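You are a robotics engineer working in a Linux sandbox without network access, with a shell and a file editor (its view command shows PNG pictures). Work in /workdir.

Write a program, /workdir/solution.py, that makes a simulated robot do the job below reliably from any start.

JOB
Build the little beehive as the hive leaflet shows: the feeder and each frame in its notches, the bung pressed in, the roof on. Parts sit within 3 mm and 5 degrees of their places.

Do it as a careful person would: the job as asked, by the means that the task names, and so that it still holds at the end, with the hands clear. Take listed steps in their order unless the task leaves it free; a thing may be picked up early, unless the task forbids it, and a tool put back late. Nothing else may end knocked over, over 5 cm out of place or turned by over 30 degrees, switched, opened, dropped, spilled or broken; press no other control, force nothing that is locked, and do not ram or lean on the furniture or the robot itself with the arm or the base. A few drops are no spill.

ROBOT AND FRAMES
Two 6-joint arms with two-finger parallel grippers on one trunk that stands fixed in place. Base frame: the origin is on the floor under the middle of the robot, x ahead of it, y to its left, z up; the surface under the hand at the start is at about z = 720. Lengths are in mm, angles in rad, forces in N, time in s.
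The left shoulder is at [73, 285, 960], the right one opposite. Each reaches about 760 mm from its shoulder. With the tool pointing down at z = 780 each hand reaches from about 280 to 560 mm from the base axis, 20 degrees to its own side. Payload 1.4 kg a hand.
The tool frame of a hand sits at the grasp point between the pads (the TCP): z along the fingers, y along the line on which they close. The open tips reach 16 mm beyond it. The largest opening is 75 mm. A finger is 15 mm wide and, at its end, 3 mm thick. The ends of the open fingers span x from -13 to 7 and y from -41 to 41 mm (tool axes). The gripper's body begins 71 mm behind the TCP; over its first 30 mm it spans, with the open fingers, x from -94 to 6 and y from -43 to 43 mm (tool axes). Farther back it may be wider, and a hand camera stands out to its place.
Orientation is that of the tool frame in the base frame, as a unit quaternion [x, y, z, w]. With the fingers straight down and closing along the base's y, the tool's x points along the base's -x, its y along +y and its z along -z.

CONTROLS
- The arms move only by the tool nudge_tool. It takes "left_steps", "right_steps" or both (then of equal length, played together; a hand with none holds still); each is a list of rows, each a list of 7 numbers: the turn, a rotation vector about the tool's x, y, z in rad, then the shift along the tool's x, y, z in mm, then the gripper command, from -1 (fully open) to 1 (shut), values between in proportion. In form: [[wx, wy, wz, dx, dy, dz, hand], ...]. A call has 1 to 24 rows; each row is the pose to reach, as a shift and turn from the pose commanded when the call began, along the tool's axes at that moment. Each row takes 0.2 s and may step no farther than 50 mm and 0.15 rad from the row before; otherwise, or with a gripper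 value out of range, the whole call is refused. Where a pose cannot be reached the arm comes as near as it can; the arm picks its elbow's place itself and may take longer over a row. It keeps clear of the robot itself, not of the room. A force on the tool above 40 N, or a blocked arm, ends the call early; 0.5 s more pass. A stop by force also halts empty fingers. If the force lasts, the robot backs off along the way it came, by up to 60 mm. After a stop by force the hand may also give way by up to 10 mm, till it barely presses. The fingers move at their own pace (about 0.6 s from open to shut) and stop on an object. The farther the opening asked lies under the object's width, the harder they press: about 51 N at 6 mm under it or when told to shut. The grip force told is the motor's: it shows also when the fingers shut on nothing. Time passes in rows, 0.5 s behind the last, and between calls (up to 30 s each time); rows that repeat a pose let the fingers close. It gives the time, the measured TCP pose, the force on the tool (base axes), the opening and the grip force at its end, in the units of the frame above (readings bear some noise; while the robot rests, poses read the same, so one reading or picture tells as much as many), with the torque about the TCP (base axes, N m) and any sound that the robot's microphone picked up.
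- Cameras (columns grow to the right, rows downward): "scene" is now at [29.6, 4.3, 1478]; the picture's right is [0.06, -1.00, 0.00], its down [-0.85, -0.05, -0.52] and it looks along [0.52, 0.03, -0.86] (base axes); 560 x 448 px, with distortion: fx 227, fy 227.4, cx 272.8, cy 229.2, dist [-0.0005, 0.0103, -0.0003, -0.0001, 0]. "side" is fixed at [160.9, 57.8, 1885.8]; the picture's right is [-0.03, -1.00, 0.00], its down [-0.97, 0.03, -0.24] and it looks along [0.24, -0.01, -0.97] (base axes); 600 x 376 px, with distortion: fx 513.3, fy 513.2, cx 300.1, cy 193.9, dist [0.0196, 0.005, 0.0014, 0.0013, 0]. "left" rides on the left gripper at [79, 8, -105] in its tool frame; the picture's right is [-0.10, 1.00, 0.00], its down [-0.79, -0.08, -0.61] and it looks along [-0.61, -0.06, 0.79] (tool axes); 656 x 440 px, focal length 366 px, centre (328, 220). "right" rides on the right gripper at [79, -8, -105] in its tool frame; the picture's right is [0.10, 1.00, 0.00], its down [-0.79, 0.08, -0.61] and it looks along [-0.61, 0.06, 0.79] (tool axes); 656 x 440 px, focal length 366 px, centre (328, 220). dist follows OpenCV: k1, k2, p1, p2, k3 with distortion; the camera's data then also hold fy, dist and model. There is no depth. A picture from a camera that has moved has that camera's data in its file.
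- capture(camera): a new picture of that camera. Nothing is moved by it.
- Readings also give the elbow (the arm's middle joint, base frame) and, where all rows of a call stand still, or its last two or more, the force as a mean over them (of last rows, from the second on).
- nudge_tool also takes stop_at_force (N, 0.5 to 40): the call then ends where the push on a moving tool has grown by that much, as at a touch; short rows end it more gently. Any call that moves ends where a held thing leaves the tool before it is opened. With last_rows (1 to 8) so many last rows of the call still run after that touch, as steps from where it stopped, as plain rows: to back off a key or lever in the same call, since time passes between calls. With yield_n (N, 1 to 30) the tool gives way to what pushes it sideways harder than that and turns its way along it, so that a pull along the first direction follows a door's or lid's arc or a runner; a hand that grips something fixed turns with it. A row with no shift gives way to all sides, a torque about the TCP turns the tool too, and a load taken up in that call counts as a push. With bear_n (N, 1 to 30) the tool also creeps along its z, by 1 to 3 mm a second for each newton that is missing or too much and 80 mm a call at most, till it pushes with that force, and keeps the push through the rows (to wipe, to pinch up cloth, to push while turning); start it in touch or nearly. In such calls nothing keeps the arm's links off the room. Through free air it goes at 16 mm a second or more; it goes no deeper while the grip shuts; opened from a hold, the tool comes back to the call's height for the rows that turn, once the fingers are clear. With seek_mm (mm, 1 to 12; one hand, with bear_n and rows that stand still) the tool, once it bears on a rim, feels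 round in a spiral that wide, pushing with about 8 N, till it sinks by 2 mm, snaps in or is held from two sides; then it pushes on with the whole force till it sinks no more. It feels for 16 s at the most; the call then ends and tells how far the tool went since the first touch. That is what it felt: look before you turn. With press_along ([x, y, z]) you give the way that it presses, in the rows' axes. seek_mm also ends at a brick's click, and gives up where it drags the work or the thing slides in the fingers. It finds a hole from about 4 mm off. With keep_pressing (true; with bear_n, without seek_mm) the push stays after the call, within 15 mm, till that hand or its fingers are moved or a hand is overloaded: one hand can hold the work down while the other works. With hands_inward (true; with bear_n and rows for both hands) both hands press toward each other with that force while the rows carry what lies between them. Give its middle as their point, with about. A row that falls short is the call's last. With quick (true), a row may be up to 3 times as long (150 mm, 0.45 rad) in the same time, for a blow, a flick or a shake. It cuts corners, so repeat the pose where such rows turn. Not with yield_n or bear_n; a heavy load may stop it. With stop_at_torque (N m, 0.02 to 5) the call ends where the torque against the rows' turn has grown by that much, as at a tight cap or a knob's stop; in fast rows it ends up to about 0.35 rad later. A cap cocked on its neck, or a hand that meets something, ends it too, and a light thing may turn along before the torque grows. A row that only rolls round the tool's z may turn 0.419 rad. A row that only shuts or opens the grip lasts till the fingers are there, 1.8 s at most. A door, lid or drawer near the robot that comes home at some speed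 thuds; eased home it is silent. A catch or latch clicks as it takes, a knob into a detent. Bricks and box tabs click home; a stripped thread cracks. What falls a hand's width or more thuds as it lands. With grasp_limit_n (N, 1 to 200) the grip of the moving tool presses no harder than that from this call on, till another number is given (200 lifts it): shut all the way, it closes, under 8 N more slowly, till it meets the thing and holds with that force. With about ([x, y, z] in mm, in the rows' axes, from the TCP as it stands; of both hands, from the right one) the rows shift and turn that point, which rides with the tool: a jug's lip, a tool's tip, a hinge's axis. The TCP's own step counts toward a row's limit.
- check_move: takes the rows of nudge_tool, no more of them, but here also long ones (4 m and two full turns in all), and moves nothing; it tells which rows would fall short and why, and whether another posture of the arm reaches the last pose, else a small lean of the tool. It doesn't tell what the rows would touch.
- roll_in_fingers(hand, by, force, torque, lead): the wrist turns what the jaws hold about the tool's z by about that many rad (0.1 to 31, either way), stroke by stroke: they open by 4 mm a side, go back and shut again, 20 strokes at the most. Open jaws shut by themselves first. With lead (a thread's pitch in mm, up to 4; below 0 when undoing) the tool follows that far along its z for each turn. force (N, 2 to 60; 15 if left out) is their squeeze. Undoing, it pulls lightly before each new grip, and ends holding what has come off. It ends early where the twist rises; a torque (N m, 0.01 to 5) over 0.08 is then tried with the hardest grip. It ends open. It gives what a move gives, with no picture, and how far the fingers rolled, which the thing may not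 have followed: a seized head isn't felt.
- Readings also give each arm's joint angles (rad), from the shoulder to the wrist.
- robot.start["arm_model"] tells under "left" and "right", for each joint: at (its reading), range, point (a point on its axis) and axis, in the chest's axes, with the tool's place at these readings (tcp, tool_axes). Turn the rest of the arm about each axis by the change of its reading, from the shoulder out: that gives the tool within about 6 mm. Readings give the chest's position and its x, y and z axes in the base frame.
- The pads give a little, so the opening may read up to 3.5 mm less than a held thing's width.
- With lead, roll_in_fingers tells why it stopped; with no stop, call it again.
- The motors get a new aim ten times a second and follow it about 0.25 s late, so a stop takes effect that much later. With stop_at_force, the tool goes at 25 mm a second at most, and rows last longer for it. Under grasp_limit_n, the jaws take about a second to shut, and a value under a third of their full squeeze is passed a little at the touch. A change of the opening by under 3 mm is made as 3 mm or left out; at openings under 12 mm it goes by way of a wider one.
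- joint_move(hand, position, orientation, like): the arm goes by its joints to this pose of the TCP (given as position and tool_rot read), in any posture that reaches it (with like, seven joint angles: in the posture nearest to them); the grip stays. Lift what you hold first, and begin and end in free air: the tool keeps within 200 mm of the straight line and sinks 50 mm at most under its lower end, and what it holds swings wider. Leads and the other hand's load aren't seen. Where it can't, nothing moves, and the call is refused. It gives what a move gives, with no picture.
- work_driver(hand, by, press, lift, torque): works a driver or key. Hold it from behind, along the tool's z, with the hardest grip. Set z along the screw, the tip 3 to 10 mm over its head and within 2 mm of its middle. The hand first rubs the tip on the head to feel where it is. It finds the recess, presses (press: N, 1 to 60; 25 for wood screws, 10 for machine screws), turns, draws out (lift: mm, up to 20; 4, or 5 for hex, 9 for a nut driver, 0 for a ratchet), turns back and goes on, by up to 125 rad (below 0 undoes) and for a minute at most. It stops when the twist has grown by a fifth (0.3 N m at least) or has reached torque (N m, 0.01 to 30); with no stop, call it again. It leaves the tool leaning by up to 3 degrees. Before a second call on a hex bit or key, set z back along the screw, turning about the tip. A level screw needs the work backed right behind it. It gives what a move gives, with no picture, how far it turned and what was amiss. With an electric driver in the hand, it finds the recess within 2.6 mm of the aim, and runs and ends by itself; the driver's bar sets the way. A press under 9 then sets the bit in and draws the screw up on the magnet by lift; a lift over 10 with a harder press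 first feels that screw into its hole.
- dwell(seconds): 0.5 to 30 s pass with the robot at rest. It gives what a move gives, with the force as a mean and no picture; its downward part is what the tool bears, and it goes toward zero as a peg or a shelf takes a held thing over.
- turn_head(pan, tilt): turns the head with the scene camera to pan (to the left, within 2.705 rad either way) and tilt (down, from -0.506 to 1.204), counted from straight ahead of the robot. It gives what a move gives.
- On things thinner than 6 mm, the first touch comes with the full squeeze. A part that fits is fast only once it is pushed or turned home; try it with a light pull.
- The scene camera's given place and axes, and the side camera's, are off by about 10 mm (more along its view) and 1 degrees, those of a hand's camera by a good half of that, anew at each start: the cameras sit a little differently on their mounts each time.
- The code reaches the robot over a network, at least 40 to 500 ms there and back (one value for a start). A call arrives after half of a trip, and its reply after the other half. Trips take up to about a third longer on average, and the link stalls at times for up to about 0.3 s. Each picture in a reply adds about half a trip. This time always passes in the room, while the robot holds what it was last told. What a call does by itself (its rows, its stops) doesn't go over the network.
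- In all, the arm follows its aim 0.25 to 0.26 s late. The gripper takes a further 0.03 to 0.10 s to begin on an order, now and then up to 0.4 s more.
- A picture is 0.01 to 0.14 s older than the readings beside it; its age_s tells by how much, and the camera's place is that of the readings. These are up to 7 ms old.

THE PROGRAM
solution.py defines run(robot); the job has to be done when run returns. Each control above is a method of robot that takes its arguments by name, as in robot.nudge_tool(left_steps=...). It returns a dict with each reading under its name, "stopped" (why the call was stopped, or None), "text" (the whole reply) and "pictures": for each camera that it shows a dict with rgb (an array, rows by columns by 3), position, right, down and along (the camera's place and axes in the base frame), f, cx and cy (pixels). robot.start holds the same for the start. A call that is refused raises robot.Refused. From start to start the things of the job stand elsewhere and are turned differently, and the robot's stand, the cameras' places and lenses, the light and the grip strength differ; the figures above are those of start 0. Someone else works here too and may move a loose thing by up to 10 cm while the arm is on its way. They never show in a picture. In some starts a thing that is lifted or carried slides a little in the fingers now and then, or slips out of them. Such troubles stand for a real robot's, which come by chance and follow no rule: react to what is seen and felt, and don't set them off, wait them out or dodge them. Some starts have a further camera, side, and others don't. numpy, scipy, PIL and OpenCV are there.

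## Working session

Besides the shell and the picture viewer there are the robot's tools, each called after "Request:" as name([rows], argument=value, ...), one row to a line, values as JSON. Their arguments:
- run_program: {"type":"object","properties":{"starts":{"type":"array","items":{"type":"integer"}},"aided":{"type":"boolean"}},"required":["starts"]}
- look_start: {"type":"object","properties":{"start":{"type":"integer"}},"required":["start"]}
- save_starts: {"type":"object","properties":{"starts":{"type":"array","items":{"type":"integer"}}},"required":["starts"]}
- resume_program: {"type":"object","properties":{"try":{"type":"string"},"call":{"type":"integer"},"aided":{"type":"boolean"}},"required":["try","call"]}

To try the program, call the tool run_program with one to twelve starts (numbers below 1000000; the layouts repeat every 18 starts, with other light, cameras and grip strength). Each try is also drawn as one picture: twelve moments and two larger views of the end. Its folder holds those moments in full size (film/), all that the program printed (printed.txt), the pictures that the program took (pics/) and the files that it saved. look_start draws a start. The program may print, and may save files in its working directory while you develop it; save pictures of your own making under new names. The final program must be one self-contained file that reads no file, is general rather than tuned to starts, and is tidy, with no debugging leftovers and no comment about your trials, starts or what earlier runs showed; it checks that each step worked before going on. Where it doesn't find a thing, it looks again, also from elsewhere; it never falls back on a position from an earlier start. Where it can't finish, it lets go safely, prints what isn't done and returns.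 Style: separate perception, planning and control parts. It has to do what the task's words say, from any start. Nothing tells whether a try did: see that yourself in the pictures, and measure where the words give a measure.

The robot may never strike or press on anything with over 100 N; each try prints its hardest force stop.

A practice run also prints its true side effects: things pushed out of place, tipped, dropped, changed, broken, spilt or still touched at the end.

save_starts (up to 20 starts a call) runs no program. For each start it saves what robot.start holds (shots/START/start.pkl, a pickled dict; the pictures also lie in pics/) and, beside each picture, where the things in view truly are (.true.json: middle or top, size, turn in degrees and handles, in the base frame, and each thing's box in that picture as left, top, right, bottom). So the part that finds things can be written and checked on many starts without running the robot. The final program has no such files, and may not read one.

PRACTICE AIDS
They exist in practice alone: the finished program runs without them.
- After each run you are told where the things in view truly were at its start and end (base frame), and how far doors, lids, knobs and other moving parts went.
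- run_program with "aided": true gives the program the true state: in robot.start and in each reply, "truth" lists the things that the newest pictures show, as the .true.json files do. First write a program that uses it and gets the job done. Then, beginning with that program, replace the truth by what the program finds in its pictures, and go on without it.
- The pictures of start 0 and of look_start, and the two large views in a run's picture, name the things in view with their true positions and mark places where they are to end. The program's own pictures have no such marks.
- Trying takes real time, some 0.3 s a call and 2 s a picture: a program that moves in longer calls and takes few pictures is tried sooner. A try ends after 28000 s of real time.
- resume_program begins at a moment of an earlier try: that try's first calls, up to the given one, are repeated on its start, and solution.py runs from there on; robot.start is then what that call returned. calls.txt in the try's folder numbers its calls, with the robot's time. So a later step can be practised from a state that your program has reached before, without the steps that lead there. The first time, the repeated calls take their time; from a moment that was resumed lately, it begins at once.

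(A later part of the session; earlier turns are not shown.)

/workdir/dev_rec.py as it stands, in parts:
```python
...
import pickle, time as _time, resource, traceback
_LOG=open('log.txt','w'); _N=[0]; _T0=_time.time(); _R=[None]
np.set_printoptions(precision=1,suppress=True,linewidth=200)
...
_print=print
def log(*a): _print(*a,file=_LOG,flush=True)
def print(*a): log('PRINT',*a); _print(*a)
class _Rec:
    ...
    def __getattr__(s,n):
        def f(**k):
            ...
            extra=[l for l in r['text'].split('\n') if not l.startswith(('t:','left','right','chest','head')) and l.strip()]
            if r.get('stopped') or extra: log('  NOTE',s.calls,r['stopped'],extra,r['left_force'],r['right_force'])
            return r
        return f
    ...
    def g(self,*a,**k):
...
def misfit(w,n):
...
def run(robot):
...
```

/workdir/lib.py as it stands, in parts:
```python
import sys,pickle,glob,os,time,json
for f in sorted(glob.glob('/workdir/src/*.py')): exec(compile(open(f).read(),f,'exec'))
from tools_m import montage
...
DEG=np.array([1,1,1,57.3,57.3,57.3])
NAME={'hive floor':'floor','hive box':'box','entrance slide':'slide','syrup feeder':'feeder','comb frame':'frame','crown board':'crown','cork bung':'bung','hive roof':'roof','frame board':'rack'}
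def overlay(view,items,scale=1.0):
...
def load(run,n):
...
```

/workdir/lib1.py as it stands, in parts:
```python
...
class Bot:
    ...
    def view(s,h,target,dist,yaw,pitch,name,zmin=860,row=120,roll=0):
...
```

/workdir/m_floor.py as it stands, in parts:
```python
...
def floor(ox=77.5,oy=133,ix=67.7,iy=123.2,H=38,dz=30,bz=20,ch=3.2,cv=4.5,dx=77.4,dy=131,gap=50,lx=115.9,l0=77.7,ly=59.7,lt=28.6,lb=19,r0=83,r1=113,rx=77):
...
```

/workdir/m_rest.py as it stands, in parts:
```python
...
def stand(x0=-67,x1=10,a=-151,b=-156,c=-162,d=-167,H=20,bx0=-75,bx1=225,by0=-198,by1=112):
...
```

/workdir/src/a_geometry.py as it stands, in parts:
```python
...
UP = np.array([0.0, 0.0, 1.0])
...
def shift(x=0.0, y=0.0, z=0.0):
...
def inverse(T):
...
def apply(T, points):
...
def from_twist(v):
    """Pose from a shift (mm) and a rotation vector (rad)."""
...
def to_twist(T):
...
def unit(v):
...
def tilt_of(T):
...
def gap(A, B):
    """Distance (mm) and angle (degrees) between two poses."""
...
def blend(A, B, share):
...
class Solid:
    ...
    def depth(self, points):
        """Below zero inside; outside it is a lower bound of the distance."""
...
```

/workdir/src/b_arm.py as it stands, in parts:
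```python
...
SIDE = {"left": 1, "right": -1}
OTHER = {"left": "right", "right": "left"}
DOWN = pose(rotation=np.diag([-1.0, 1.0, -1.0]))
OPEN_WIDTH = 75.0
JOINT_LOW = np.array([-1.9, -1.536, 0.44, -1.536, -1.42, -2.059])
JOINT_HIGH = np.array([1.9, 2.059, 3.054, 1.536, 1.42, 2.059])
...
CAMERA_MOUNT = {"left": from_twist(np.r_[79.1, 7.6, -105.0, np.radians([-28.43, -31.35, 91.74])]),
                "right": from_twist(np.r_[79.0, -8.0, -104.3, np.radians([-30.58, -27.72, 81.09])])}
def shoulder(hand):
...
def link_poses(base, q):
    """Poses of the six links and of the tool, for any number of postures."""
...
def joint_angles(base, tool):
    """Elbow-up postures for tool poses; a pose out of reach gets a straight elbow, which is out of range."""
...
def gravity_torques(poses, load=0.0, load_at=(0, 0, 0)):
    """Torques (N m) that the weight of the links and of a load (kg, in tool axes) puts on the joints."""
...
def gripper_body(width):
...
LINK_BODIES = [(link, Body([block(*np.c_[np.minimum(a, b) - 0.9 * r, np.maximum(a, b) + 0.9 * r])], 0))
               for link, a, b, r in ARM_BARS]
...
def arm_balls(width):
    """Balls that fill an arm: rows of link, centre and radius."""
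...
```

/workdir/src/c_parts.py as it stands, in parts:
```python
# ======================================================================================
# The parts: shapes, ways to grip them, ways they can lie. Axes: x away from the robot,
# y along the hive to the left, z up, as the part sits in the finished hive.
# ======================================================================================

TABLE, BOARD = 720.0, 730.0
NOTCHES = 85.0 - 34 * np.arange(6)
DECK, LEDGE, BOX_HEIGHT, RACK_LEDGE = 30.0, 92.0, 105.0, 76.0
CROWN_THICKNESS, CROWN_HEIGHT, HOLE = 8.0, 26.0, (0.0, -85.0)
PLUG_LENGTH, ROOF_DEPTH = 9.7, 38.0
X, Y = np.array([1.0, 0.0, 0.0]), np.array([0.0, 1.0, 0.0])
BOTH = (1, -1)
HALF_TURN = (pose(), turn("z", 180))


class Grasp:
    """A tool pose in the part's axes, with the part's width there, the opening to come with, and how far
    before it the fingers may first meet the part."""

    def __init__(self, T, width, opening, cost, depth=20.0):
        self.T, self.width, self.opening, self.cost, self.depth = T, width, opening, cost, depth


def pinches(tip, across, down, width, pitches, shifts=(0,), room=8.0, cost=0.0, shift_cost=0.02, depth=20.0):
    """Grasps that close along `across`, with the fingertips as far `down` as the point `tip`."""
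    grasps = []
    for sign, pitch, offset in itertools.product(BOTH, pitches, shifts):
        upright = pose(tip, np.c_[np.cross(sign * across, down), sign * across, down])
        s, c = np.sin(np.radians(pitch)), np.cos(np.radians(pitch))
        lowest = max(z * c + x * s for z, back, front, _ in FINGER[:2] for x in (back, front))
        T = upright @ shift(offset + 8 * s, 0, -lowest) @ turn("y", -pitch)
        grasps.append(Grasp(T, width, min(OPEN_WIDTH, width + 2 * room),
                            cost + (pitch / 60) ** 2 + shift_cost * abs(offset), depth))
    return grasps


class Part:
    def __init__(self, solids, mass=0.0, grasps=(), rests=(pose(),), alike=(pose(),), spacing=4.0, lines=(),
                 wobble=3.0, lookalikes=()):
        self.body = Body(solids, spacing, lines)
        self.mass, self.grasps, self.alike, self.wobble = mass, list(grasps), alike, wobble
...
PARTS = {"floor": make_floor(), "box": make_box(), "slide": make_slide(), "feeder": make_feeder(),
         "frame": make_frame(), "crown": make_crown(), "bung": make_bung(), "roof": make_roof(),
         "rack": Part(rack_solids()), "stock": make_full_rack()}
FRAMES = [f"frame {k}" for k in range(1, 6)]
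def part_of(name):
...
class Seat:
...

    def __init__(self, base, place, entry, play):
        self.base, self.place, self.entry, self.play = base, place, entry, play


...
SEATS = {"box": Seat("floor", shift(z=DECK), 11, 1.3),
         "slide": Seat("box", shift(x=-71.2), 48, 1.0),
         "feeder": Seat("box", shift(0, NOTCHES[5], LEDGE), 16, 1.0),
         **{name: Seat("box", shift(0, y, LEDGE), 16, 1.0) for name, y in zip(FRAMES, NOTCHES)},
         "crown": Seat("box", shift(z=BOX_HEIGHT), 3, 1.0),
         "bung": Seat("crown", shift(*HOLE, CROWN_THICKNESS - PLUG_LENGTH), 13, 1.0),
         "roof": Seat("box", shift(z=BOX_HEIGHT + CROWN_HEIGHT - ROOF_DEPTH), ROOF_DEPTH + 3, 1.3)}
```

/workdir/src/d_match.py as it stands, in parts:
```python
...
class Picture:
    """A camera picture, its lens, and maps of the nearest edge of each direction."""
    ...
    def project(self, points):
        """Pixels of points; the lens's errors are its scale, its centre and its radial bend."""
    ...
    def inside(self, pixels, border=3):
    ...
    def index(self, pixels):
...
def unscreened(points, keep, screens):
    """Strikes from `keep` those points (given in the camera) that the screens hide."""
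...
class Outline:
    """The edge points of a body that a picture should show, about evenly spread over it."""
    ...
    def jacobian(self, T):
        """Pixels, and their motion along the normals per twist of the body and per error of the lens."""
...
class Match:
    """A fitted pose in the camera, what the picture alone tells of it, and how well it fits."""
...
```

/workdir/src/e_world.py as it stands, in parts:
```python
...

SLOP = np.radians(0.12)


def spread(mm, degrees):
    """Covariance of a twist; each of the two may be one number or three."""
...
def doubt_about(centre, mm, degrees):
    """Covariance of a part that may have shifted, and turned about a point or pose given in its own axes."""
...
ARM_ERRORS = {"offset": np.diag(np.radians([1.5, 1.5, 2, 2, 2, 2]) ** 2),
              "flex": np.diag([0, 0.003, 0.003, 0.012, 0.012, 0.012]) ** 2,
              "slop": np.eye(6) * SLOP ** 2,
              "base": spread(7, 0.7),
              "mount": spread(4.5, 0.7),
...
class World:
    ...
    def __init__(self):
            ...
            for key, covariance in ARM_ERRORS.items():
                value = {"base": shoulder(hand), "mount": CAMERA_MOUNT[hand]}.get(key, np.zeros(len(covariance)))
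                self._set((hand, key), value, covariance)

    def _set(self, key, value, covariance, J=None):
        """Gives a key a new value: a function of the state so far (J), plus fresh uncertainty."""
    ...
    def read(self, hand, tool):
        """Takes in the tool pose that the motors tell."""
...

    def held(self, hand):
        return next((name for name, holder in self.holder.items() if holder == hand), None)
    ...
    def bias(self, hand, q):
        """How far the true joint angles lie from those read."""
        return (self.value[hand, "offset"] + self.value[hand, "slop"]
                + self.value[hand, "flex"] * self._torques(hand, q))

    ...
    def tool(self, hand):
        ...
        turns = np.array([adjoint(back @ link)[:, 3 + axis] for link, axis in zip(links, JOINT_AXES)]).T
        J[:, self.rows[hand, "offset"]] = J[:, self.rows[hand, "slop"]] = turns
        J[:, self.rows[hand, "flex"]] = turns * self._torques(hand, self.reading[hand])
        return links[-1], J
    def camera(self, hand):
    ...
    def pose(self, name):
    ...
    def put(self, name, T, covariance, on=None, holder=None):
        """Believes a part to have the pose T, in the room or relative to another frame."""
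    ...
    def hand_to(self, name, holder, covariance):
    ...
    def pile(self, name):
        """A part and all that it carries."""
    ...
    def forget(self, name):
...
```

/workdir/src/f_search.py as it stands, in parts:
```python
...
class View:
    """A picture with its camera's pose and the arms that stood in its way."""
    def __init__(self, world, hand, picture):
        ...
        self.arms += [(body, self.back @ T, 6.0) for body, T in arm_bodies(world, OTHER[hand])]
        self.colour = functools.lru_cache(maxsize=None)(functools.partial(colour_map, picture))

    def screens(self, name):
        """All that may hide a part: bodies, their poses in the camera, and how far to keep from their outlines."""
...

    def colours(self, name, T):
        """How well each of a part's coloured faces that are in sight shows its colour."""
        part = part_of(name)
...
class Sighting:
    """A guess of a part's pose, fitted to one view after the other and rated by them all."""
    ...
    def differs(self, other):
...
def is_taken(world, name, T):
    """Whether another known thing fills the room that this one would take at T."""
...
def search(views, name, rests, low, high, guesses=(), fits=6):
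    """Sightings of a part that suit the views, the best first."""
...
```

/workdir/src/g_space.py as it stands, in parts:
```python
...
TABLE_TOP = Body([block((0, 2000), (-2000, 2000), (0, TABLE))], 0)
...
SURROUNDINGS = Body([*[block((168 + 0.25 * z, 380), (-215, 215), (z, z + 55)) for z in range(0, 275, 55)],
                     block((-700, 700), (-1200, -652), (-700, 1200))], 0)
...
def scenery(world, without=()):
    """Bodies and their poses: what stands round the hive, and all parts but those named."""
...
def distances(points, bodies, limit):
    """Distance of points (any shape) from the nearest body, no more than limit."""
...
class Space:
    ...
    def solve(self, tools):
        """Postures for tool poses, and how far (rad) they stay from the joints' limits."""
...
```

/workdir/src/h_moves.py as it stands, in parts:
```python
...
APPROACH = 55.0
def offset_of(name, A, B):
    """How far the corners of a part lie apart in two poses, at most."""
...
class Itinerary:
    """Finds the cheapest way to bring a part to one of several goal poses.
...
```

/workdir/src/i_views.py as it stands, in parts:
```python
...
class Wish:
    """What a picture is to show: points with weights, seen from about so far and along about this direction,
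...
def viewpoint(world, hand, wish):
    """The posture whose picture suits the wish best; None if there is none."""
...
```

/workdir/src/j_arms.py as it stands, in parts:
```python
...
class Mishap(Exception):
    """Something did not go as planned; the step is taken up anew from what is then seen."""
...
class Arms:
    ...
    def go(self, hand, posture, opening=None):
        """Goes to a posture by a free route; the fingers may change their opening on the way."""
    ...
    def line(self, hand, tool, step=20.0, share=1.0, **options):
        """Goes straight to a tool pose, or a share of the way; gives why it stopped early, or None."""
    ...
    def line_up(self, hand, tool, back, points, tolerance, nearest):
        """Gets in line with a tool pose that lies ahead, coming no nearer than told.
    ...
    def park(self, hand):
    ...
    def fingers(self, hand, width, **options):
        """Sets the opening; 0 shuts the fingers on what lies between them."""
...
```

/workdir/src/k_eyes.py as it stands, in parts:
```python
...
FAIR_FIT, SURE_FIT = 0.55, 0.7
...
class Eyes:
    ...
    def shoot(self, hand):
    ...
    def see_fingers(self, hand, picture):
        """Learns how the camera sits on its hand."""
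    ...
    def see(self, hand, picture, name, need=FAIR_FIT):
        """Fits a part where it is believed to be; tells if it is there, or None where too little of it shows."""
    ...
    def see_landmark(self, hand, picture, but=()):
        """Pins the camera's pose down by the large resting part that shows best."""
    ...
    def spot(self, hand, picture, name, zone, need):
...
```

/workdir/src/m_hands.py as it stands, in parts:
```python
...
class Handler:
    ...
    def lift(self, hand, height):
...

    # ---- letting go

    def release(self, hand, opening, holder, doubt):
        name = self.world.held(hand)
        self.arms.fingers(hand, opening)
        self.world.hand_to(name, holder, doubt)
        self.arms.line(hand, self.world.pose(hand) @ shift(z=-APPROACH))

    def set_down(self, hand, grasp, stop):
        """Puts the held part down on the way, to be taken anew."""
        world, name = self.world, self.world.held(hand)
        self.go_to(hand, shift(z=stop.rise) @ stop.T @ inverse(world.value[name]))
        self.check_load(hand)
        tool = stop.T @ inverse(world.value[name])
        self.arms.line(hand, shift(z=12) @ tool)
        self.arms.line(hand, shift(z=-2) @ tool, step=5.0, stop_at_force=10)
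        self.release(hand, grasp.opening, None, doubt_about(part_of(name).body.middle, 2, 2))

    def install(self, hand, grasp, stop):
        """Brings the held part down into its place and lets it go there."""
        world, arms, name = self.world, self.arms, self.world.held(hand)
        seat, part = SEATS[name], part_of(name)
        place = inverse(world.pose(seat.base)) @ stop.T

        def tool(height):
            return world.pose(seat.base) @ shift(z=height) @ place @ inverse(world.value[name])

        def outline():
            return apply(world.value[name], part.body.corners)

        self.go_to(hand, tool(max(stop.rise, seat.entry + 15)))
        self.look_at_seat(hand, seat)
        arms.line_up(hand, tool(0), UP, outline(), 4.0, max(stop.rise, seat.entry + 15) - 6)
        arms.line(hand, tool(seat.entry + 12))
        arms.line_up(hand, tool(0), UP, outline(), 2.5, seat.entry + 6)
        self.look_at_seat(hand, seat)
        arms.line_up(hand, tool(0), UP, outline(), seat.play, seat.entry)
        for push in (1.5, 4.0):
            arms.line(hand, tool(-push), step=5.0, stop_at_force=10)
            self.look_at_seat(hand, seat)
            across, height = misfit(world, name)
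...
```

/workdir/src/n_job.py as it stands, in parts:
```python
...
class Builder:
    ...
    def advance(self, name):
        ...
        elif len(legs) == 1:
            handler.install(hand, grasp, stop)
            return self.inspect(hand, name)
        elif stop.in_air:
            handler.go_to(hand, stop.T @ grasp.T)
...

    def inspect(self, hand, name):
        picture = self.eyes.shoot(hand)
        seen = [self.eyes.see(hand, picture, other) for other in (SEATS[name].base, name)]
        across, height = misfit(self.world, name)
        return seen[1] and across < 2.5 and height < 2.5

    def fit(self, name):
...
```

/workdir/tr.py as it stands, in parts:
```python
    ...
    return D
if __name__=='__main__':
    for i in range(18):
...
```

View /workdir/v/a.png

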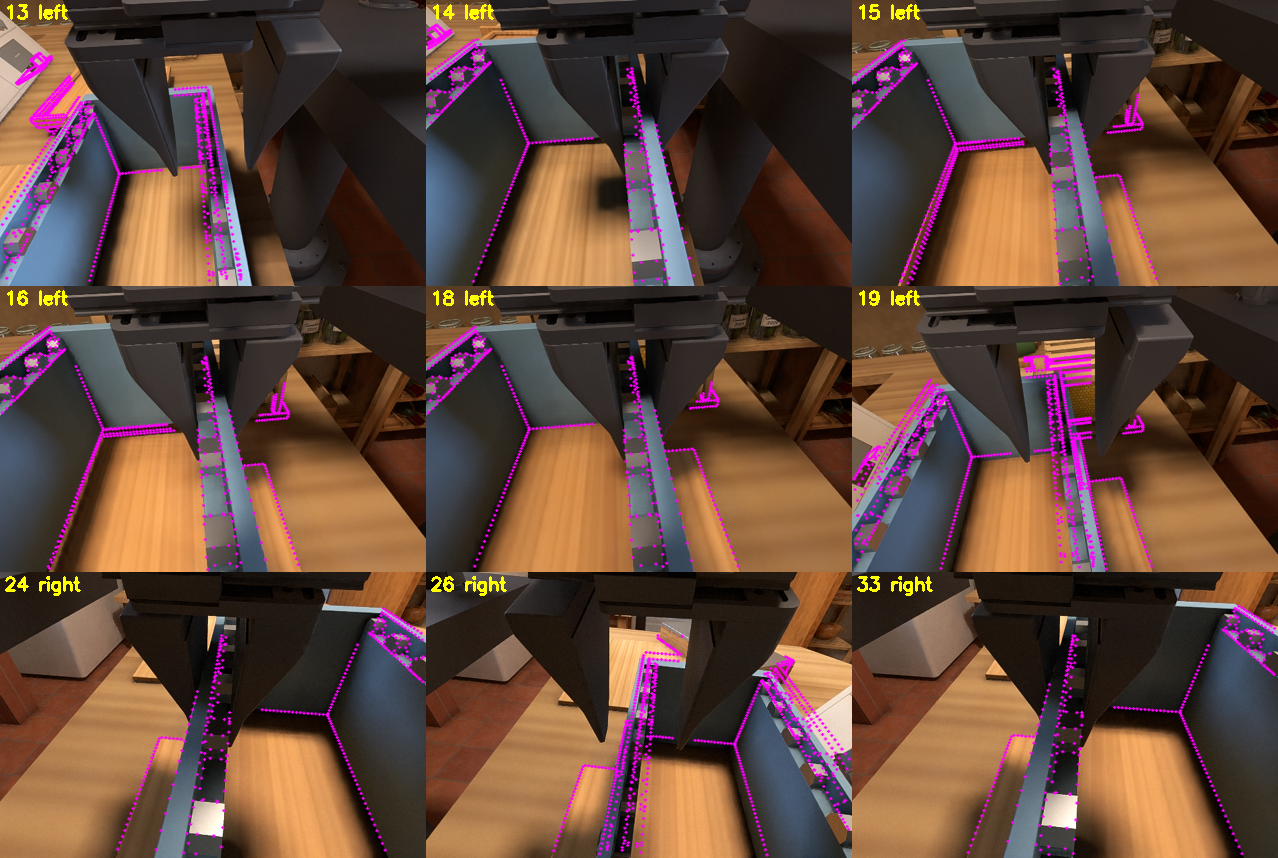

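```bash
cd /workdir && cat > sub.py <<'E'
def sub(f,a,b,n=1):
    s=open(f).read(); assert s.count(a)>=1,(f,a); assert n==0 or s.count(a)==n,(f,a,s.count(a)); open(f,'w').write(s.replace(a,b))
E
python - <<'E'
from sub import sub
f='src/e_world.py'
sub(f,'''              "flex": np.diag([0, 0.003, 0.003, 0.012, 0.012, 0.012]) ** 2,
              "slop": np.eye(6) * SLOP ** 2,
''','''              "flex": np.diag([0, 0.002, 0.002, 0.009, 0.009, 0.012]) ** 2,
              "slop": np.eye(6) * SLOP ** 2,
              "strain": np.zeros((6, 6)),
''')
sub(f,'''SLOP = np.radians(0.12)
''','''SLOP = np.radians(0.12)
FLEX = np.array([0, 0.001, 0.001, 0.008, 0.018, 0.008])
STRAIN = np.diag(np.radians([0.2, 0.2, 0.2, 0.7, 1.0, 0.7]) ** 2)
''')
sub(f,'''                value = {"base": shoulder(hand), "mount": CAMERA_MOUNT[hand]}.get(key, np.zeros(len(covariance)))
                self._set((hand, key), value, covariance)
''','''                usual = {"base": shoulder(hand), "mount": CAMERA_MOUNT[hand], "flex": FLEX}
                self._set((hand, key), usual.get(key, np.zeros(len(covariance))), covariance)
''')
sub(f,'''    def held(self, hand):''','''    def strain(self, hand, touching):
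        """While a hand presses on something, its joints bend further by an unknown amount."""
        self._set((hand, "strain"), np.zeros(6), STRAIN * touching)

    def held(self, hand):''')
sub(f,'''        return (self.value[hand, "offset"] + self.value[hand, "slop"]
''','''        return (self.value[hand, "offset"] + self.value[hand, "slop"] + self.value[hand, "strain"]
''')
sub(f,'''        J[:, self.rows[hand, "offset"]] = J[:, self.rows[hand, "slop"]] = turns
''','''        for key in ("offset", "slop", "strain"):
            J[:, self.rows[hand, key]] = turns
''')
f='src/f_search.py'
sub(f,'''        self.colour = functools''','''        self.eye = self.camera[:3, 3]
        self.colour = functools''')
sub(f,'''    def colours(self, name, T):
        """How well each''','''    def shows(self, points, name=None):
        """Which points in the room are in the picture and not hidden."""
        seen = apply(self.back, points)
        return unscreened(seen, (seen[:, 2] > 20) & self.picture.inside(self.picture.project(seen), 15), self.screens(name))

    def colours(self, name, T):
        """How well each''')
open('src/l_scout.py','w').write('''# ======================================================================================
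# Control II: taking the cameras round to find the parts
# ======================================================================================

# Corners of each hand's side of the table, from the middle of the hive's floor.
ZONES = {"left": ((-230, 190), (220, 520)), "right": ((-250, -610), (190, -70))}
HOMES = {"crown": "right", "feeder": "right", "slide": "right", "bung": "right", "box": "left", "roof": "left"}


def middle_of(world, name):
    return apply(world.pose(name), part_of(name).body.middle)


def around(point, reach):
    return point[:2] - reach, point[:2] + reach


def grid(low, high, z, step=35.0):
    xs, ys = (np.linspace(low[k], high[k], 2 + int((high[k] - low[k]) / step)) for k in (0, 1))
    return np.array([(x, y, z) for x in xs for y in ys])


def lying_poses(name):
    levels = (BOARD,) if name == "stock" else (TABLE, BOARD)
    return [shift(z=z) @ rest for rest in part_of(name).rests for z in levels]


def stands_out(sightings, lead):
    """Whether the best sighting fits well, and better by so much than any other guess."""
    rivals = [s.weight for s in sightings if s.differs(sightings[0])]
    return bool(sightings) and sightings[0].rating > 0.58 and sightings[0].weight > max(rivals + [0]) + max(lead, 3)


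class Scout:
    def __init__(self, world, arms, eyes):
        self.world, self.arms, self.eyes = world, arms, eyes

    def place_camera(self, hand, wish):
        posture = viewpoint(self.world, hand, wish)
        if posture is None:
            raise Mishap(f"the {hand} camera has no place to look from")
        self.arms.go(hand, posture, None if self.world.held(hand) else OPEN_WIDTH)

    def view_of(self, hand, wish):
        self.place_camera(hand, wish)
        picture = self.eyes.shoot(hand)
        self.eyes.see_landmark(hand, picture, wish.subjects)
        return View(self.world, hand, picture)

    def zone(self, hand):
        return [self.world.pose("floor")[:2, 3] + corner for corner in ZONES[hand]]

    def anchor(self, hand):
        """Finds the hive's floor, and learns from it how the hand and its camera truly stand."""
        world, known = self.world, "floor" in self.world.holder
        for k, guess in enumerate(((480, 20), (590, 0), (390, 20), (480, -60), (590, 70), (500, 120), (500, -120))):
            middle = world.pose("floor")[:2, 3] - (20, 0) if known else np.array(guess)
            points = grid(middle - (130, 170), middle + (130, 170), TABLE + DECK)
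            self.place_camera(hand, Wish(points, 400, (0.45 + 0.1 * k, -0.2 * SIDE[hand], -1), ["floor"]))
            picture = self.eyes.shoot(hand)
            self.eyes.see_fingers(hand, picture)
            zone = around(middle, 90) if known else ((300, -200), (720, 200))
            if self.eyes.spot(hand, picture, "floor", zone, max(0.66 - 0.03 * k - 0.1 * known, 0.5)):
                return
        raise Mishap("the hive's floor is not to be seen")

    def open_table(self, zone):
        """Points just over the table, where a part could lie."""
        points = grid(*zone, BOARD + 8)
        return points[distances(points, scenery(self.world), 5.0) > 0]

    def next_view(self, hand, zone, views):
        """A view of that stretch of the zone which the views so far have shown least."""
        points = self.open_table(zone)
        shown = np.reshape([view.shows(points) & (np.linalg.norm(points - view.eye, axis=1) < 600) for view in views],
                           (len(views), len(points)))
        weights = np.exp(-((points[:, None] - points) ** 2).sum(2) / (2 * 120.0 ** 2)) * 0.15 ** shown.sum(0)
        k = weights.sum(1).argmax()
        earlier = [unit(points[k] - view.eye) for view, showed in zip(views, shown[:, k]) if showed]
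        slant = np.clip((points[k, 0] - 250) / 500, 0.1, 0.7)
        return self.view_of(hand, Wish(points, 370, (slant, 0, -1), (), earlier, np.sqrt(weights[k]) * weights[k] ** 0.3))

    def tour(self, hand, views, share):
        """Adds views of a hand's side of the table till they show so much of it."""
        zone, views = self.zone(hand), list(views)
        points = self.open_table(zone)
        while len(views) < 2 or len(views) < 5 and np.any([view.shows(points) for view in views], 0).mean() < share:
            views.append(self.next_view(hand, zone, views))
        return views

    def sight(self, name, views, zone, guesses=()):
        """Believes the best that the views show of a part, and gives all sightings."""
        sightings = search(views, name, lying_poses(name), *zone, guesses)
        self.world.forget(name)
        if sightings and sightings[0].rating > 0.5:
            best = sightings[0]
            doubt = best.covariance + doubt_about(part_of(name).body.middle, 2.5, 0.8)
            self.world.put(name, inverse(self.world.pose("floor")) @ best.T, doubt, on="floor")
        return sightings

    def settle(self, name, hand, views, zone, sightings):
        """Looks from ever new places till one sighting of a part stands out; tells if one does."""
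        world, views, sights = self.world, list(views), []
        for _ in range(7):
            if stands_out(sightings, 15 - 4 * len(sights)):
                return True
            if name in world.holder and len(sights) < (4 if sightings[0].rating > 0.58 else 1):
                views.append(self.view_of(hand, Wish.of(world, name, 170 + part_of(name).body.radius, (1, 0, -1), sights)))
                sights.append(unit(middle_of(world, name) - views[-1].eye))
            else:
                zone, sights = self.zone(hand), []
                views.append(self.next_view(hand, zone, views))
            sightings = self.sight(name, views[-7:], zone, [s.T for s in sightings[:3]])
        world.forget(name)
        return False

    def find_rack(self):
        """Finds the rack with its frames; gives the views of that side of the table."""
        world, zone = self.world, self.zone("right")
        middle = world.pose("floor")[:2, 3] + (-100, -300)
        points = np.vstack([grid(middle - (100, 160), middle + (100, 160), z, 50) for z in (BOARD, BOARD + 85)])
        for lean in (0.0, 0.4, -0.4):
            picture = self.view_of("right", Wish(points, 370, (0.6, lean, -0.8))).picture
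            if self.eyes.spot("right", picture, "stock", zone, FAIR_FIT):
                break
        views = self.tour("right", [View(world, "right", picture)], 0.93)
        sightings = self.sight("stock", views, zone, [world.pose("stock")] if "stock" in world.holder else [])
        if not self.settle("stock", "right", views, zone, sightings):
            raise Mishap("the rack of frames is not to be seen")
        world.put("rack", pose(), spread(0.3, 0.05), on="stock")
        world.forget("stock")
        for name, y in zip(FRAMES, NOTCHES):
            world.put(name, shift(0, y, RACK_LEDGE), spread((1.5, 0.7, 0.3), 0.7), on="rack", holder="rack")
        return views

    def survey(self):
        """Finds the floor, the rack and as many of the parts as show."""
        world = self.world
        for hand in SIDE:
            self.arms.park(hand)
        self.anchor("left")
        self.view_of("left", Wish(apply(world.pose("floor"), PARTS["floor"].body.corners), 300, (0.7, -0.3, -0.7)))
        views = {"left": self.tour("left", [], 0.8)}
        self.arms.park("left")
        self.anchor("right")
        views["right"] = self.find_rack()
        hung = {"feeder": [world.pose("rack") @ shift(0, NOTCHES[5], RACK_LEDGE)]}
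        found = {name: self.sight(name, views[hand], self.zone(hand), hung.get(name, ())) for name, hand in HOMES.items()}
        world.surveyed = True
        for name, hand in HOMES.items():
            if not stands_out(found[name], 15):
                self.arms.park(OTHER[hand])
                self.settle(name, hand, views[hand], self.zone(hand), found[name])
''')
f='src/m_hands.py'
s=open(f).read()
s=s[:s.index('    # ---- letting go')]+'''    # ---- letting go

    def release(self, hand, opening, holder, doubt):
        world = self.world
        world.hand_to(world.held(hand), holder, doubt)
        self.arms.fingers(hand, opening)
        world.strain(hand, False)
        self.arms.line(hand, world.pose(hand) @ shift(z=-APPROACH))

    def set_down(self, hand, grasp, stop):
        """Puts the held part down on the way, to be taken anew."""
        world, name = self.world, self.world.held(hand)
        self.go_to(hand, shift(z=stop.rise) @ stop.T @ inverse(world.value[name]))
        self.check_load(hand)
        tool = stop.T @ inverse(world.value[name])
        self.arms.line(hand, shift(z=12) @ tool)
        for _ in range(2):
            self.arms.line(hand, shift(z=-2) @ tool, step=5.0, stop_at_force=10)
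        self.release(hand, grasp.opening, None, doubt_about(part_of(name).body.middle, 2, 2))

    def post_watcher(self, hand, name):
        """Sets the free hand's camera where it sees the held part and its seat together; tells if it could."""
        world, seat, watcher = self.world, SEATS[name], OTHER[hand]
        body, place = part_of(name).body, world.pose(seat.base) @ seat.place
        points = [apply(place, np.array([x, y, z])) for x in (body.low[0], body.high[0]) for y in (body.low[1], body.high[1])
                  for z in (seat.watched - 25, seat.watched + 40)]
        wish = Wish(np.array(points), 150 + body.radius, (0.7, 0.5 * SIDE[hand], -0.6), world.pile("floor") + [name], room=45.0)
        try:
            self.scout.place_camera(watcher, wish)
        except Mishap:
            return False
        return True

    def look_at_seat(self, hand, watched):
        name = self.world.held(hand)
        self.check_load(hand, SEATS[name].base)
        if watched:
            picture = self.eyes.shoot(OTHER[hand])
            for part in (SEATS[name].base, name):
                self.eyes.see(OTHER[hand], picture, part)

    def install(self, hand, grasp, stop):
        """Brings the held part down into its place and lets it go there."""
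        world, arms, name = self.world, self.arms, self.world.held(hand)
        seat, part = SEATS[name], part_of(name)
        place = inverse(world.pose(seat.base)) @ stop.T

        def tool(height):
            return world.pose(seat.base) @ shift(z=height) @ place @ inverse(world.value[name])

        def outline():
            return apply(world.value[name], part.body.corners)

        hover = max(stop.rise, seat.entry + 18)
        self.go_to(hand, tool(hover))
        watched = self.post_watcher(hand, name)
        self.look_at_seat(hand, watched)
        arms.line_up(hand, tool(0), UP, outline(), 4.0, hover - 6)
        arms.line(hand, tool(seat.entry + 10))
        arms.line_up(hand, tool(0), UP, outline(), 2.0, seat.entry + 5)
        self.look_at_seat(hand, watched)
        arms.line_up(hand, tool(0), UP, outline(), seat.play, seat.entry)
        height, stalls = np.inf, 0
        while height > 1.2 and stalls < 2:
            arms.line(hand, tool(-2.5), step=5.0, stop_at_force=seat.force)
            world.strain(hand, True)
            self.look_at_seat(hand, watched)
            before, (across, height) = height, misfit(world, name)
            stalls += height > before - 1.0
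        if height > 3.0 or across > 3.0:
            world.strain(hand, False)
            self.lift(hand, hover - height)
            raise Mishap(f"the {name} did not go into its place")
        self.release(hand, grasp.opening, seat.base, doubt_about(part.body.middle, 1.2, 1.0))
        return watched
'''
open(f,'w').write(s)
f='src/c_parts.py'
sub(f,'''    def __init__(self, base, place, entry, play):
        self.base, self.place, self.entry, self.play = base, place, entry, play
''','''    def __init__(self, base, place, entry, play, watched=0.0, force=10.0):
        self.base, self.place, self.entry, self.play = base, place, entry, play
        self.watched, self.force = watched, force
''')
sub(f,'shift(x=-71.2), 48, 1.0)','shift(x=-71.2), 48, 1.0, watched=50)')
sub(f,'PLUG_LENGTH), 13, 1.0)','PLUG_LENGTH), 13, 1.0, force=20)')
f='src/n_job.py'
sub(f,'''            handler.install(hand, grasp, stop)
            return self.inspect(hand, name)
''','''            watched = handler.install(hand, grasp, stop)
            return self.inspect([hand] + [OTHER[hand]] * watched, name)
''')
sub(f,'''    def inspect(self, hand, name):
        picture = self.eyes.shoot(hand)
        seen = [self.eyes.see(hand, picture, other) for other in (SEATS[name].base, name)]
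        across, height = misfit(self.world, name)
        return seen[1] and across < 2.5 and height < 2.5
''','''    def inspect(self, hands, name):
        seen = False
        for hand in hands:
            picture = self.eyes.shoot(hand)
            self.eyes.see(hand, picture, SEATS[name].base)
            seen |= bool(self.eyes.see(hand, picture, name))
        across, height = misfit(self.world, name)
        return seen and across < 2.5 and height < 2.5
''')
# trace
s=open('dev_rec.py').read()
s=s.replace("""            if r.get('stopped') or extra: log('  NOTE',s.calls,r['stopped'],extra,r['left_force'],r['right_force'])
""","""            extra=[l[:110] for l in extra if not l.startswith('stopped')]
            if r.get('stopped') or extra: log('  NOTE',s.calls,(r['stopped'] or '')[:80],extra,r['left_force'],r['right_force'])
            for h in SIDE:
                if h+'_steps' in k:
                    M=pose(r[h+'_position'],Rotation.from_quat(r[h+'_tool_rot']).as_matrix()); v=k[h+'_steps'][-1]
                    s.cmd[h]=s.cmd[h]@from_twist(np.r_[v[3:6],v[:3]]) if not r.get('stopped') else M
                    C=s.cmd[h]
                    _print(s.calls,h[0],len(k[h+'_steps']),'t%.1f'%s.t,M[:3,3],'lead',C[:3,3]-M[:3,3],np.degrees(Rotation.from_matrix(C[:3,:3]@M[:3,:3].T).as_rotvec()),'F',np.array(r[h+'_force']),'w',r[h+'_width'],r[h+'_grasp_force'],'STOP'*bool(r.get('stopped')),file=_TR,flush=True)
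""")
s=s.replace("_R[0]=s\n","_R[0]=s; s.cmd={h:pose(r.start[h+'_position'],Rotation.from_quat(r.start[h+'_tool_rot']).as_matrix()) for h in SIDE}\n")
s=s.replace("_LOG=open('log.txt','w');","_LOG=open('log.txt','w'); _TR=open('trace.txt','w');")
open('dev_rec.py','w').write(s)
E
cat > dev_seed.py <<'E'
# ---- development only (aided runs): seeds the parts from the truth, and fits only some of them
_TRUE=pickle.load(open('/workdir/v/truth18.pkl','rb')); _CFG={}; exec(open('/workdir/v/config.py').read(),_CFG)
def _layout(start):
    T={t['name']:np.array(t['middle'] if 'middle' in t else t['centre'],float) for t in start['truth']}
    key={'hive box':'box','hive roof':'roof','crown board':'crown','syrup feeder':'feeder','cork bung':'bung'}
    return int(np.argmin([sum(np.linalg.norm(T[k]-apply(P[n],PARTS[n].body.middle)) for k,n in key.items() if k in T) for P in _TRUE]))
_survey=Scout.survey
def _seeded(s):
    i=_layout(_R[0].start); P=_TRUE[i]; w=s.world; todo=_CFG['TODO'].get(i); log('LAYOUT',i,todo)
    for k in list(SEATS):
        if todo and k not in todo: del SEATS[k]
    if i in _CFG['SURVEY']: return _survey(s)
    for h in SIDE: s.arms.park(h)
    w.put('floor',P['floor'],spread((3,3,.3),(.1,.1,1)))
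    for n in ('rack','box','roof','crown','feeder','slide','bung'): w.put(n,P[n],doubt_about(PARTS[n].body.middle,3,1 if n=='rack' else 2.5))
    for n,y in zip(FRAMES,NOTCHES): w.put(n,shift(0,y,RACK_LEDGE),spread((1.5,.7,.3),.7),on='rack',holder='rack')
    w.surveyed=True
    s.anchor('right'); s.view_of('right',Wish(apply(P['rack'],PARTS['stock'].body.corners),370,(.6,0,-.8))); s.arms.park('right')
    s.anchor('left'); s.view_of('left',Wish(apply(P['box'],PARTS['box'].body.corners),350,(.6,0,-.8)))
Scout.survey=_seeded
E
cat > v/config.py <<'E'
TODO={0:['box','slide','feeder'],7:['box','frame 1','frame 2','frame 5'],9:['box','crown','bung','roof'],13:['box','slide','crown'],3:['box','feeder','roof'],11:['box','bung0']}
SURVEY={0,11}
E
export OMP_NUM_THREADS=1 OPENBLAS_NUM_THREADS=1; python - <<'E'
from tr import *
pickle.dump([true_poses(i) for i in range(18)],open('v/truth18.pkl','wb'))
print(json.load(open(glob.glob('shots/0/pics/*scene*.true.json')[0]))if 0 else open(glob.glob('shots/0/pics/*scene*.true.json')[0]).read()[:400])
E
./build.sh dev_rec.py dev_seed.py
```

```text
{"time_s": 0.0, "things": [{"name": "hive box", "centre": [395.0, 395.0, 782.0], "size": [244.0, 142.0, 105.0], "yaw": -93.0, "tilt": 0, "foot_top_z": [730.0, 835.0], "box": [172, 215, 209, 262]}, {"name": "entrance slide", "centre": [560.0, -445.0, 731.0], "size": [66.0, 24.0, 76.0], "yaw": -170.0, "tilt": 62, "foot_top_z": [702.0, 760.0], "box": [387, 208, 396, 223]}, {"name": "comb frame", "cen
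2230 solution.py
```

```bash
cd /workdir && cat > mock.py <<'E'
# offline logic test: kinematic robot, perception faked from the truth.  mock.py layout[,..] [parts..]
import sys,os,pickle,time,glob,traceback
for f in sorted(glob.glob('/workdir/src/*.py')): exec(compile(open(f).read(),f,'exec'))
np.set_printoptions(precision=1,suppress=True,linewidth=200)
TRUE=pickle.load(open('/workdir/v/truth18.pkl','rb')); VERB=os.environ.get('V')
def say(*a):
    if VERB: print('   ',*a,flush=True)
class Mock:
    class Refused(Exception): pass
    def __init__(s,i):
        s.rng=r=np.random.default_rng(i); s.P={k:v.copy() for k,v in TRUE[i%18].items() if k!='stock'}; s.t=0; s.calls=0
        for n in s.P:   # rest on whatever is below
            if n in('slide','roof','crown','feeder','bung','box') and not (n=='feeder' and s.P[n][2,3]>803):
                low=apply(s.P[n],part_of(n).body.corners)[:,2].min(); s.P[n][2,3]+=max(0,720-low)
        s.off={h:r.normal(size=6)*np.radians([1,1,1.2,1.8,1.8,1.8]) for h in SIDE}; s.base={h:shoulder(h)@from_twist(r.normal(size=6)*[4,4,3,.006,.006,.006]) for h in SIDE}
        s.mount={h:CAMERA_MOUNT[h]@from_twist(r.normal(size=6)*[3,3,3,.008,.008,.008]) for h in SIDE}
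        s.told={'left':shift(274,13,984)@DOWN,'right':shift(286,-270,1022)@DOWN}; s.cmd=dict(s.told); s.w={h:75.0 for h in SIDE}; s.hold={}; s.hits={}
        s.start=s.reply(None)
    def links(s,h,told=None):
        q=joint_angles(shoulder(h),s.told[h] if told is None else told)
        return link_poses(s.base[h],q+s.off[h]+FLEX*gravity_torques(link_poses(shoulder(h),q),*((part_of(s.hold[h][0]).mass,apply(s.hold[h][1],part_of(s.hold[h][0]).body.middle)) if h in s.hold else ())))
    def reply(s,stopped):
        r=dict(t=s.t,stopped=stopped,text='',pictures={})
        for h in SIDE: r.update({h+'_position':s.told[h][:3,3].copy(),h+'_tool_rot':Rotation.from_matrix(s.told[h][:3,:3]).as_quat(),h+'_width':s.w[h],h+'_force':[0,0,0],h+'_grasp_force':50.0*(h in s.hold)})
        return r
    def extent(s,h,T):
        back,front=-9,5; pts=np.array([(x,y,z) for x,z in ((0,13),(0,8),(-8,6),(3,4),(-8,0)) for y in np.arange(-s.w[h]/2-.01,s.w[h]/2+.2,.2)]); best=None
        for n,P in s.P.items():
            if n in('rack','floor'): continue
            loc=apply(inverse(P)@T,pts); ins=np.min([so.depth(loc) for so in part_of(n).body.solids],0)<0
            if ins.any() and (best is None or ins.sum()>best[0]): best=(ins.sum(),n,pts[ins,1].min(),pts[ins,1].max())
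        return best
    def nudge_tool(s,left_steps=None,right_steps=None,**o):
        s.calls+=1; h='left' if left_steps else 'right'; rows=left_steps or right_steps; C=s.cmd[h]; last=pose(); stopped=None
        assert 1<=len(rows)<=24
        for v in rows:
            D=from_twist(np.r_[v[3:6],v[:3]]); mm,deg=gap(last,D); assert mm<=50 and deg<=8.59,(mm,deg); last=D; s.t+=.2
            q=joint_angles(shoulder(h),C@D); qc=np.clip(q,JOINT_LOW,JOINT_HIGH); T=link_poses(shoulder(h),qc)[-1]
            if gap(T,C@D)[0]>8: s.hits['limit '+h]=round(max(s.hits.get('limit '+h,0),gap(T,C@D)[0]))
            L=s.links(h,T); held=s.hold.get(h,(None,))[0]; both=held and s.hold.get(OTHER[h],(None,))[0]==held
            if held and not both:
                P=L[-1]@s.hold[h][1]; pts=apply(P,part_of(held).skin); old=apply(s.P[held],part_of(held).skin)
                seat=SEATS.get(held); floor=719.5
                if seat:
                    S=s.P[seat.base]@seat.place; e=apply(P,part_of(held).body.middle)-apply(S,part_of(held).body.middle)
                    if np.hypot(*e[:2])<6: floor=apply(S,part_of(held).skin)[:,2].min()-.3
                if pts[:,2].min()<floor and pts[:,2].min()<old[:,2].min():
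                    k=np.clip((old[:,2].min()-floor)/(old[:,2].min()-pts[:,2].min()),0,1); T=blend(s.told[h],T,k); L=s.links(h,T); P=L[-1]@s.hold[h][1]; stopped='touch' if o else None
                s.P[held]=P
                for n,Q in s.P.items():
                    if n!=held and not(held=='roof' and n not in('floor','rack')) and not(held=='bung' and n=='crown'):
                        d=distances(pts,[(part_of(n).body,Q)],5.0).min()
                        if d<-2.5: s.hits[f'{held}>{n}']=round(min(s.hits.get(f'{held}>{n}',0),d),1)
            s.told[h]=T; s.cmd[h]=T
            balls=arm_balls(round(s.w[h])); pts=np.einsum('nij,nj->ni',L[balls[:,0].astype(int)][:,:3,:3],balls[:,1:4])+L[balls[:,0].astype(int)][:,:3,3]
            Lo=s.links(OTHER[h])
            for n,B in [(n,[(part_of(n).body,Q)]) for n,Q in s.P.items() if n!=held]+[('table',[(TABLE_TOP,pose())]),('around',[(SURROUNDINGS,s.P['floor'])]),('arm',[(gripper_body(round(s.w[OTHER[h]])),Lo[-1])]+[(b,Lo[k]) for k,b in LINK_BODIES])]:
                d=(distances(pts,B,balls[:,4]+5)-balls[:,4]).min()
                if d<-1 and n!='bung': s.hits[f'{h[0]}>{n}']=round(min(s.hits.get(f'{h[0]}>{n}',0),d),1)
            want=(1-v[6])*37.5
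            if want>s.w[h]+1:
                s.hold.pop(h,None); s.w[h]=want
            elif h not in s.hold and want<s.w[h]-1:
                e=s.extent(h,L[-1])
                if e and want<e[3]-e[2]:
                    G=inverse(L[-1])@s.P[e[1]]; k=np.argmax(np.abs(G[1,:3])); ax=G[:3,k]*np.sign(G[1,k])
                    if e[1]!='bung': G=from_twist(np.r_[0,0,0,np.cross(ax,Y)])@G
                    G=shift(y=-(e[2]+e[3])/2)@G; s.hold[h]=(e[1],G); s.P[e[1]]=L[-1]@G; s.w[h]=75.; e2=s.extent(h,L[-1]); s.w[h]=e2[3]-e2[2] if e2 and e2[1]==e[1] else e[3]-e[2]
                else: s.w[h]=want
            if stopped: break
        s.t+=.7
        return s.reply(stopped)
    def capture(s,camera):
        s.calls+=1; C=s.told[camera]@CAMERA_MOUNT[camera]
        return dict(pictures={camera:dict(rgb=np.zeros((440,656,3),np.uint8),f=366,cx=328,cy=220,position=C[:3,3],right=C[:3,0],down=C[:3,1],along=C[:3,2],
            true=(inverse(s.links(camera)[-1]@s.mount[camera]),{k:v.copy() for k,v in s.P.items()},inverse(s.mount[camera])))})
_init=Picture.__init__
def init(s,d): _init(s,d); s.true=d['true']
Picture.__init__=init
def candidates(p,body):
    back,P,tool=p.true
    return [back@T@A for n,T in {**P,'stock':P['rack']}.items() if part_of(n).body is body for A in part_of(n).alike] or [tool]
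def fit_body(p,body,T,cov,screens=(),starts=0):
    G=min(candidates(p,body),key=lambda G:gap(G,T)[0]+2*gap(G,T)[1]); o=Outline(p,body,T,screens); v=to_twist(inverse(T)@G)
    if len(o)<8: return Match(T)
    if v@np.linalg.solve(cov+spread(.7,.3),v)>40: return Match(T,np.zeros((10,10)),np.zeros(10),.3,len(o),0)
    o=Outline(p,body,G,screens); J=o.jacobian(G)[1]; hits=np.bincount(body.edge[o.index])[body.edge[o.index]]; w=.6/(.5+.08*hits); e=np.random.normal(size=len(o))*.4
    return Match(G,J.T@(J*w[:,None]),J.T@(w*e),.85,len(o),1)
def search(views,name,rests,low,high,guesses=(),fits=6):
    out=[]; part=part_of(name)
    for n in views[-1].picture.true[1]:
        if part_of(n) is not part_of('rack' if name=='stock' else name): continue
        best=max(views,key=lambda v:len(Outline(v.picture,part.body,v.picture.true[0]@v.picture.true[1][n],v.arms))); G=best.picture.true[0]@views[-1].picture.true[1][n]
        m=fit_body(best.picture,part.body,G,spread(1,1),best.arms); T=best.camera@G
        if m.count>25 and (low-30<T[:2,3]).all() and (T[:2,3]<high+30).all() and not is_taken(views[0].world,name,T):
            x=Sighting(name,T,doubt_about(part.body.middle,1.5,1)); x.hits,x.count,x.match=.85*m.count,m.count,m; out.append(x)
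    return out
_plan=Itinerary.plan
def plan(s,*a,**k):
    t=time.time(); L=_plan(s,*a,**k); txt=L and ' '.join('%s%s(w%d t%d)'%(h[0],'~'*st.in_air,g.width,tilt_of(st.T@g.T@DOWN)) for h,g,st in L)
    say('PLAN',s.name,txt,'%.1fs'%(time.time()-t)); PL.setdefault(s.name,txt); return L
Itinerary.plan=plan
_print=print; MSG=[]
def print(*a,**k):
    if VERB: _print(*a,**k)
    elif not k: MSG.append(' '.join(map(str,a)))
if os.environ.get('PRE'): exec(open(os.environ['PRE']).read())
if __name__=='__main__':
    if sys.argv[2:]:
        for k in list(SEATS):
            if k not in sys.argv[2:]: del SEATS[k]
    for i in map(int,sys.argv[1].split(',')):
        PL={}; MSG.clear(); np.random.seed(i); m=Mock(i); t=time.time()
        try: run(m)
        except Exception: _print(traceback.format_exc())
        bad={n:round(e,1) for n,se in SEATS.items() if (e:=offset_of(n,m.P[n],m.P[se.base]@se.place))>3}
        _print(f'== {i} sim {m.t:.0f} cpu {time.time()-t:.0f} calls {m.calls} bad {bad} hits',{k:float(v) for k,v in m.hits.items()},'\n   ',{k:v for k,v in PL.items() if v is None or ') ' in v or os.environ.get('ALL')},'\n   ',list(dict.fromkeys(MSG)),flush=True)
E
export OMP_NUM_THREADS=1 OPENBLAS_NUM_THREADS=1; (V=1 timeout 500 python mock.py 0 > v/m0.txt 2>&1 &) ; V=1 timeout 500 python mock.py 9 2>&1 | tail -40; sleep 5; tail -40 v/m0.txt
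```

```text
Traceback (most recent call last):
  File "/workdir/mock.py", line 114, in <module>
    try: run(m)
         ~~~^^^
  File "/workdir/src/n_job.py", line 57, in run
    builder.scout.survey()
    ~~~~~~~~~~~~~~~~~~~~^^
  File "/workdir/src/l_scout.py", line 141, in survey
    self.anchor("left")
    ~~~~~~~~~~~^^^^^^^^
  File "/workdir/src/l_scout.py", line 63, in anchor
    if self.eyes.spot(hand, picture, "floor", zone, max(0.66 - 0.03 * k - 0.1 * known, 0.5)):
       ~~~~~~~~~~~~~~^^^^^^^^^^^^^^^^^^^^^^^^^^^^^^^^^^^^^^^^^^^^^^^^^^^^^^^^^^^^^^^^^^^^^^^
  File "/workdir/src/k_eyes.py", line 48, in spot
    sightings = search([View(world, hand, picture)], name, [rest], *zone, fits=4)
  File "/workdir/mock.py", line 95, in search
    if m.count>25 and (low-30<T[:2,3]).all() and (T[:2,3]<high+30).all() and not is_taken(views[0].world,name,T):
                       ~~~^~~
TypeError: unsupported operand type(s) for -: 'tuple' and 'int'

== 9 sim 7 cpu 0 calls 4 bad {'box': np.float64(351.5), 'slide': np.float64(830.3), 'feeder': np.float64(805.2), 'frame 1': np.float64(609.5), 'frame 2': np.float64(609.4), 'frame 3': np.float64(609.4), 'frame 4': np.float64(609.4), 'frame 5': np.float64(609.4), 'crown': np.float64(662.2), 'bung': np.float64(279.2), 'roof': np.float64(373.2)} hits {} 
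    {} 
    []
Traceback (most recent call last):
  File "/workdir/mock.py", line 114, in <module>
    try: run(m)
         ~~~^^^
  File "/workdir/src/n_job.py", line 57, in run
    builder.scout.survey()
    ~~~~~~~~~~~~~~~~~~~~^^
  File "/workdir/src/l_scout.py", line 141, in survey
    self.anchor("left")
    ~~~~~~~~~~~^^^^^^^^
  File "/workdir/src/l_scout.py", line 63, in anchor
    if self.eyes.spot(hand, picture, "floor", zone, max(0.66 - 0.03 * k - 0.1 * known, 0.5)):
       ~~~~~~~~~~~~~~^^^^^^^^^^^^^^^^^^^^^^^^^^^^^^^^^^^^^^^^^^^^^^^^^^^^^^^^^^^^^^^^^^^^^^^
  File "/workdir/src/k_eyes.py", line 48, in spot
    sightings = search([View(world, hand, picture)], name, [rest], *zone, fits=4)
  File "/workdir/mock.py", line 95, in search
    if m.count>25 and (low-30<T[:2,3]).all() and (T[:2,3]<high+30).all() and not is_taken(views[0].world,name,T):
                       ~~~^~~
TypeError: unsupported operand type(s) for -: 'tuple' and 'int'

== 0 sim 7 cpu 0 calls 4 bad {'box': np.float64(369.5), 'slide': np.float64(945.0), 'feeder': np.float64(763.9), 'frame 1': np.float64(618.5), 'frame 2': np.float64(618.6), 'frame 3': np.float64(618.7), 'frame 4': np.float64(618.8), 'frame 5': np.float64(618.9), 'crown': np.float64(674.8), 'bung': np.float64(287.4), 'roof': np.float64(204.3)} hits {} 
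    {} 
    []
```

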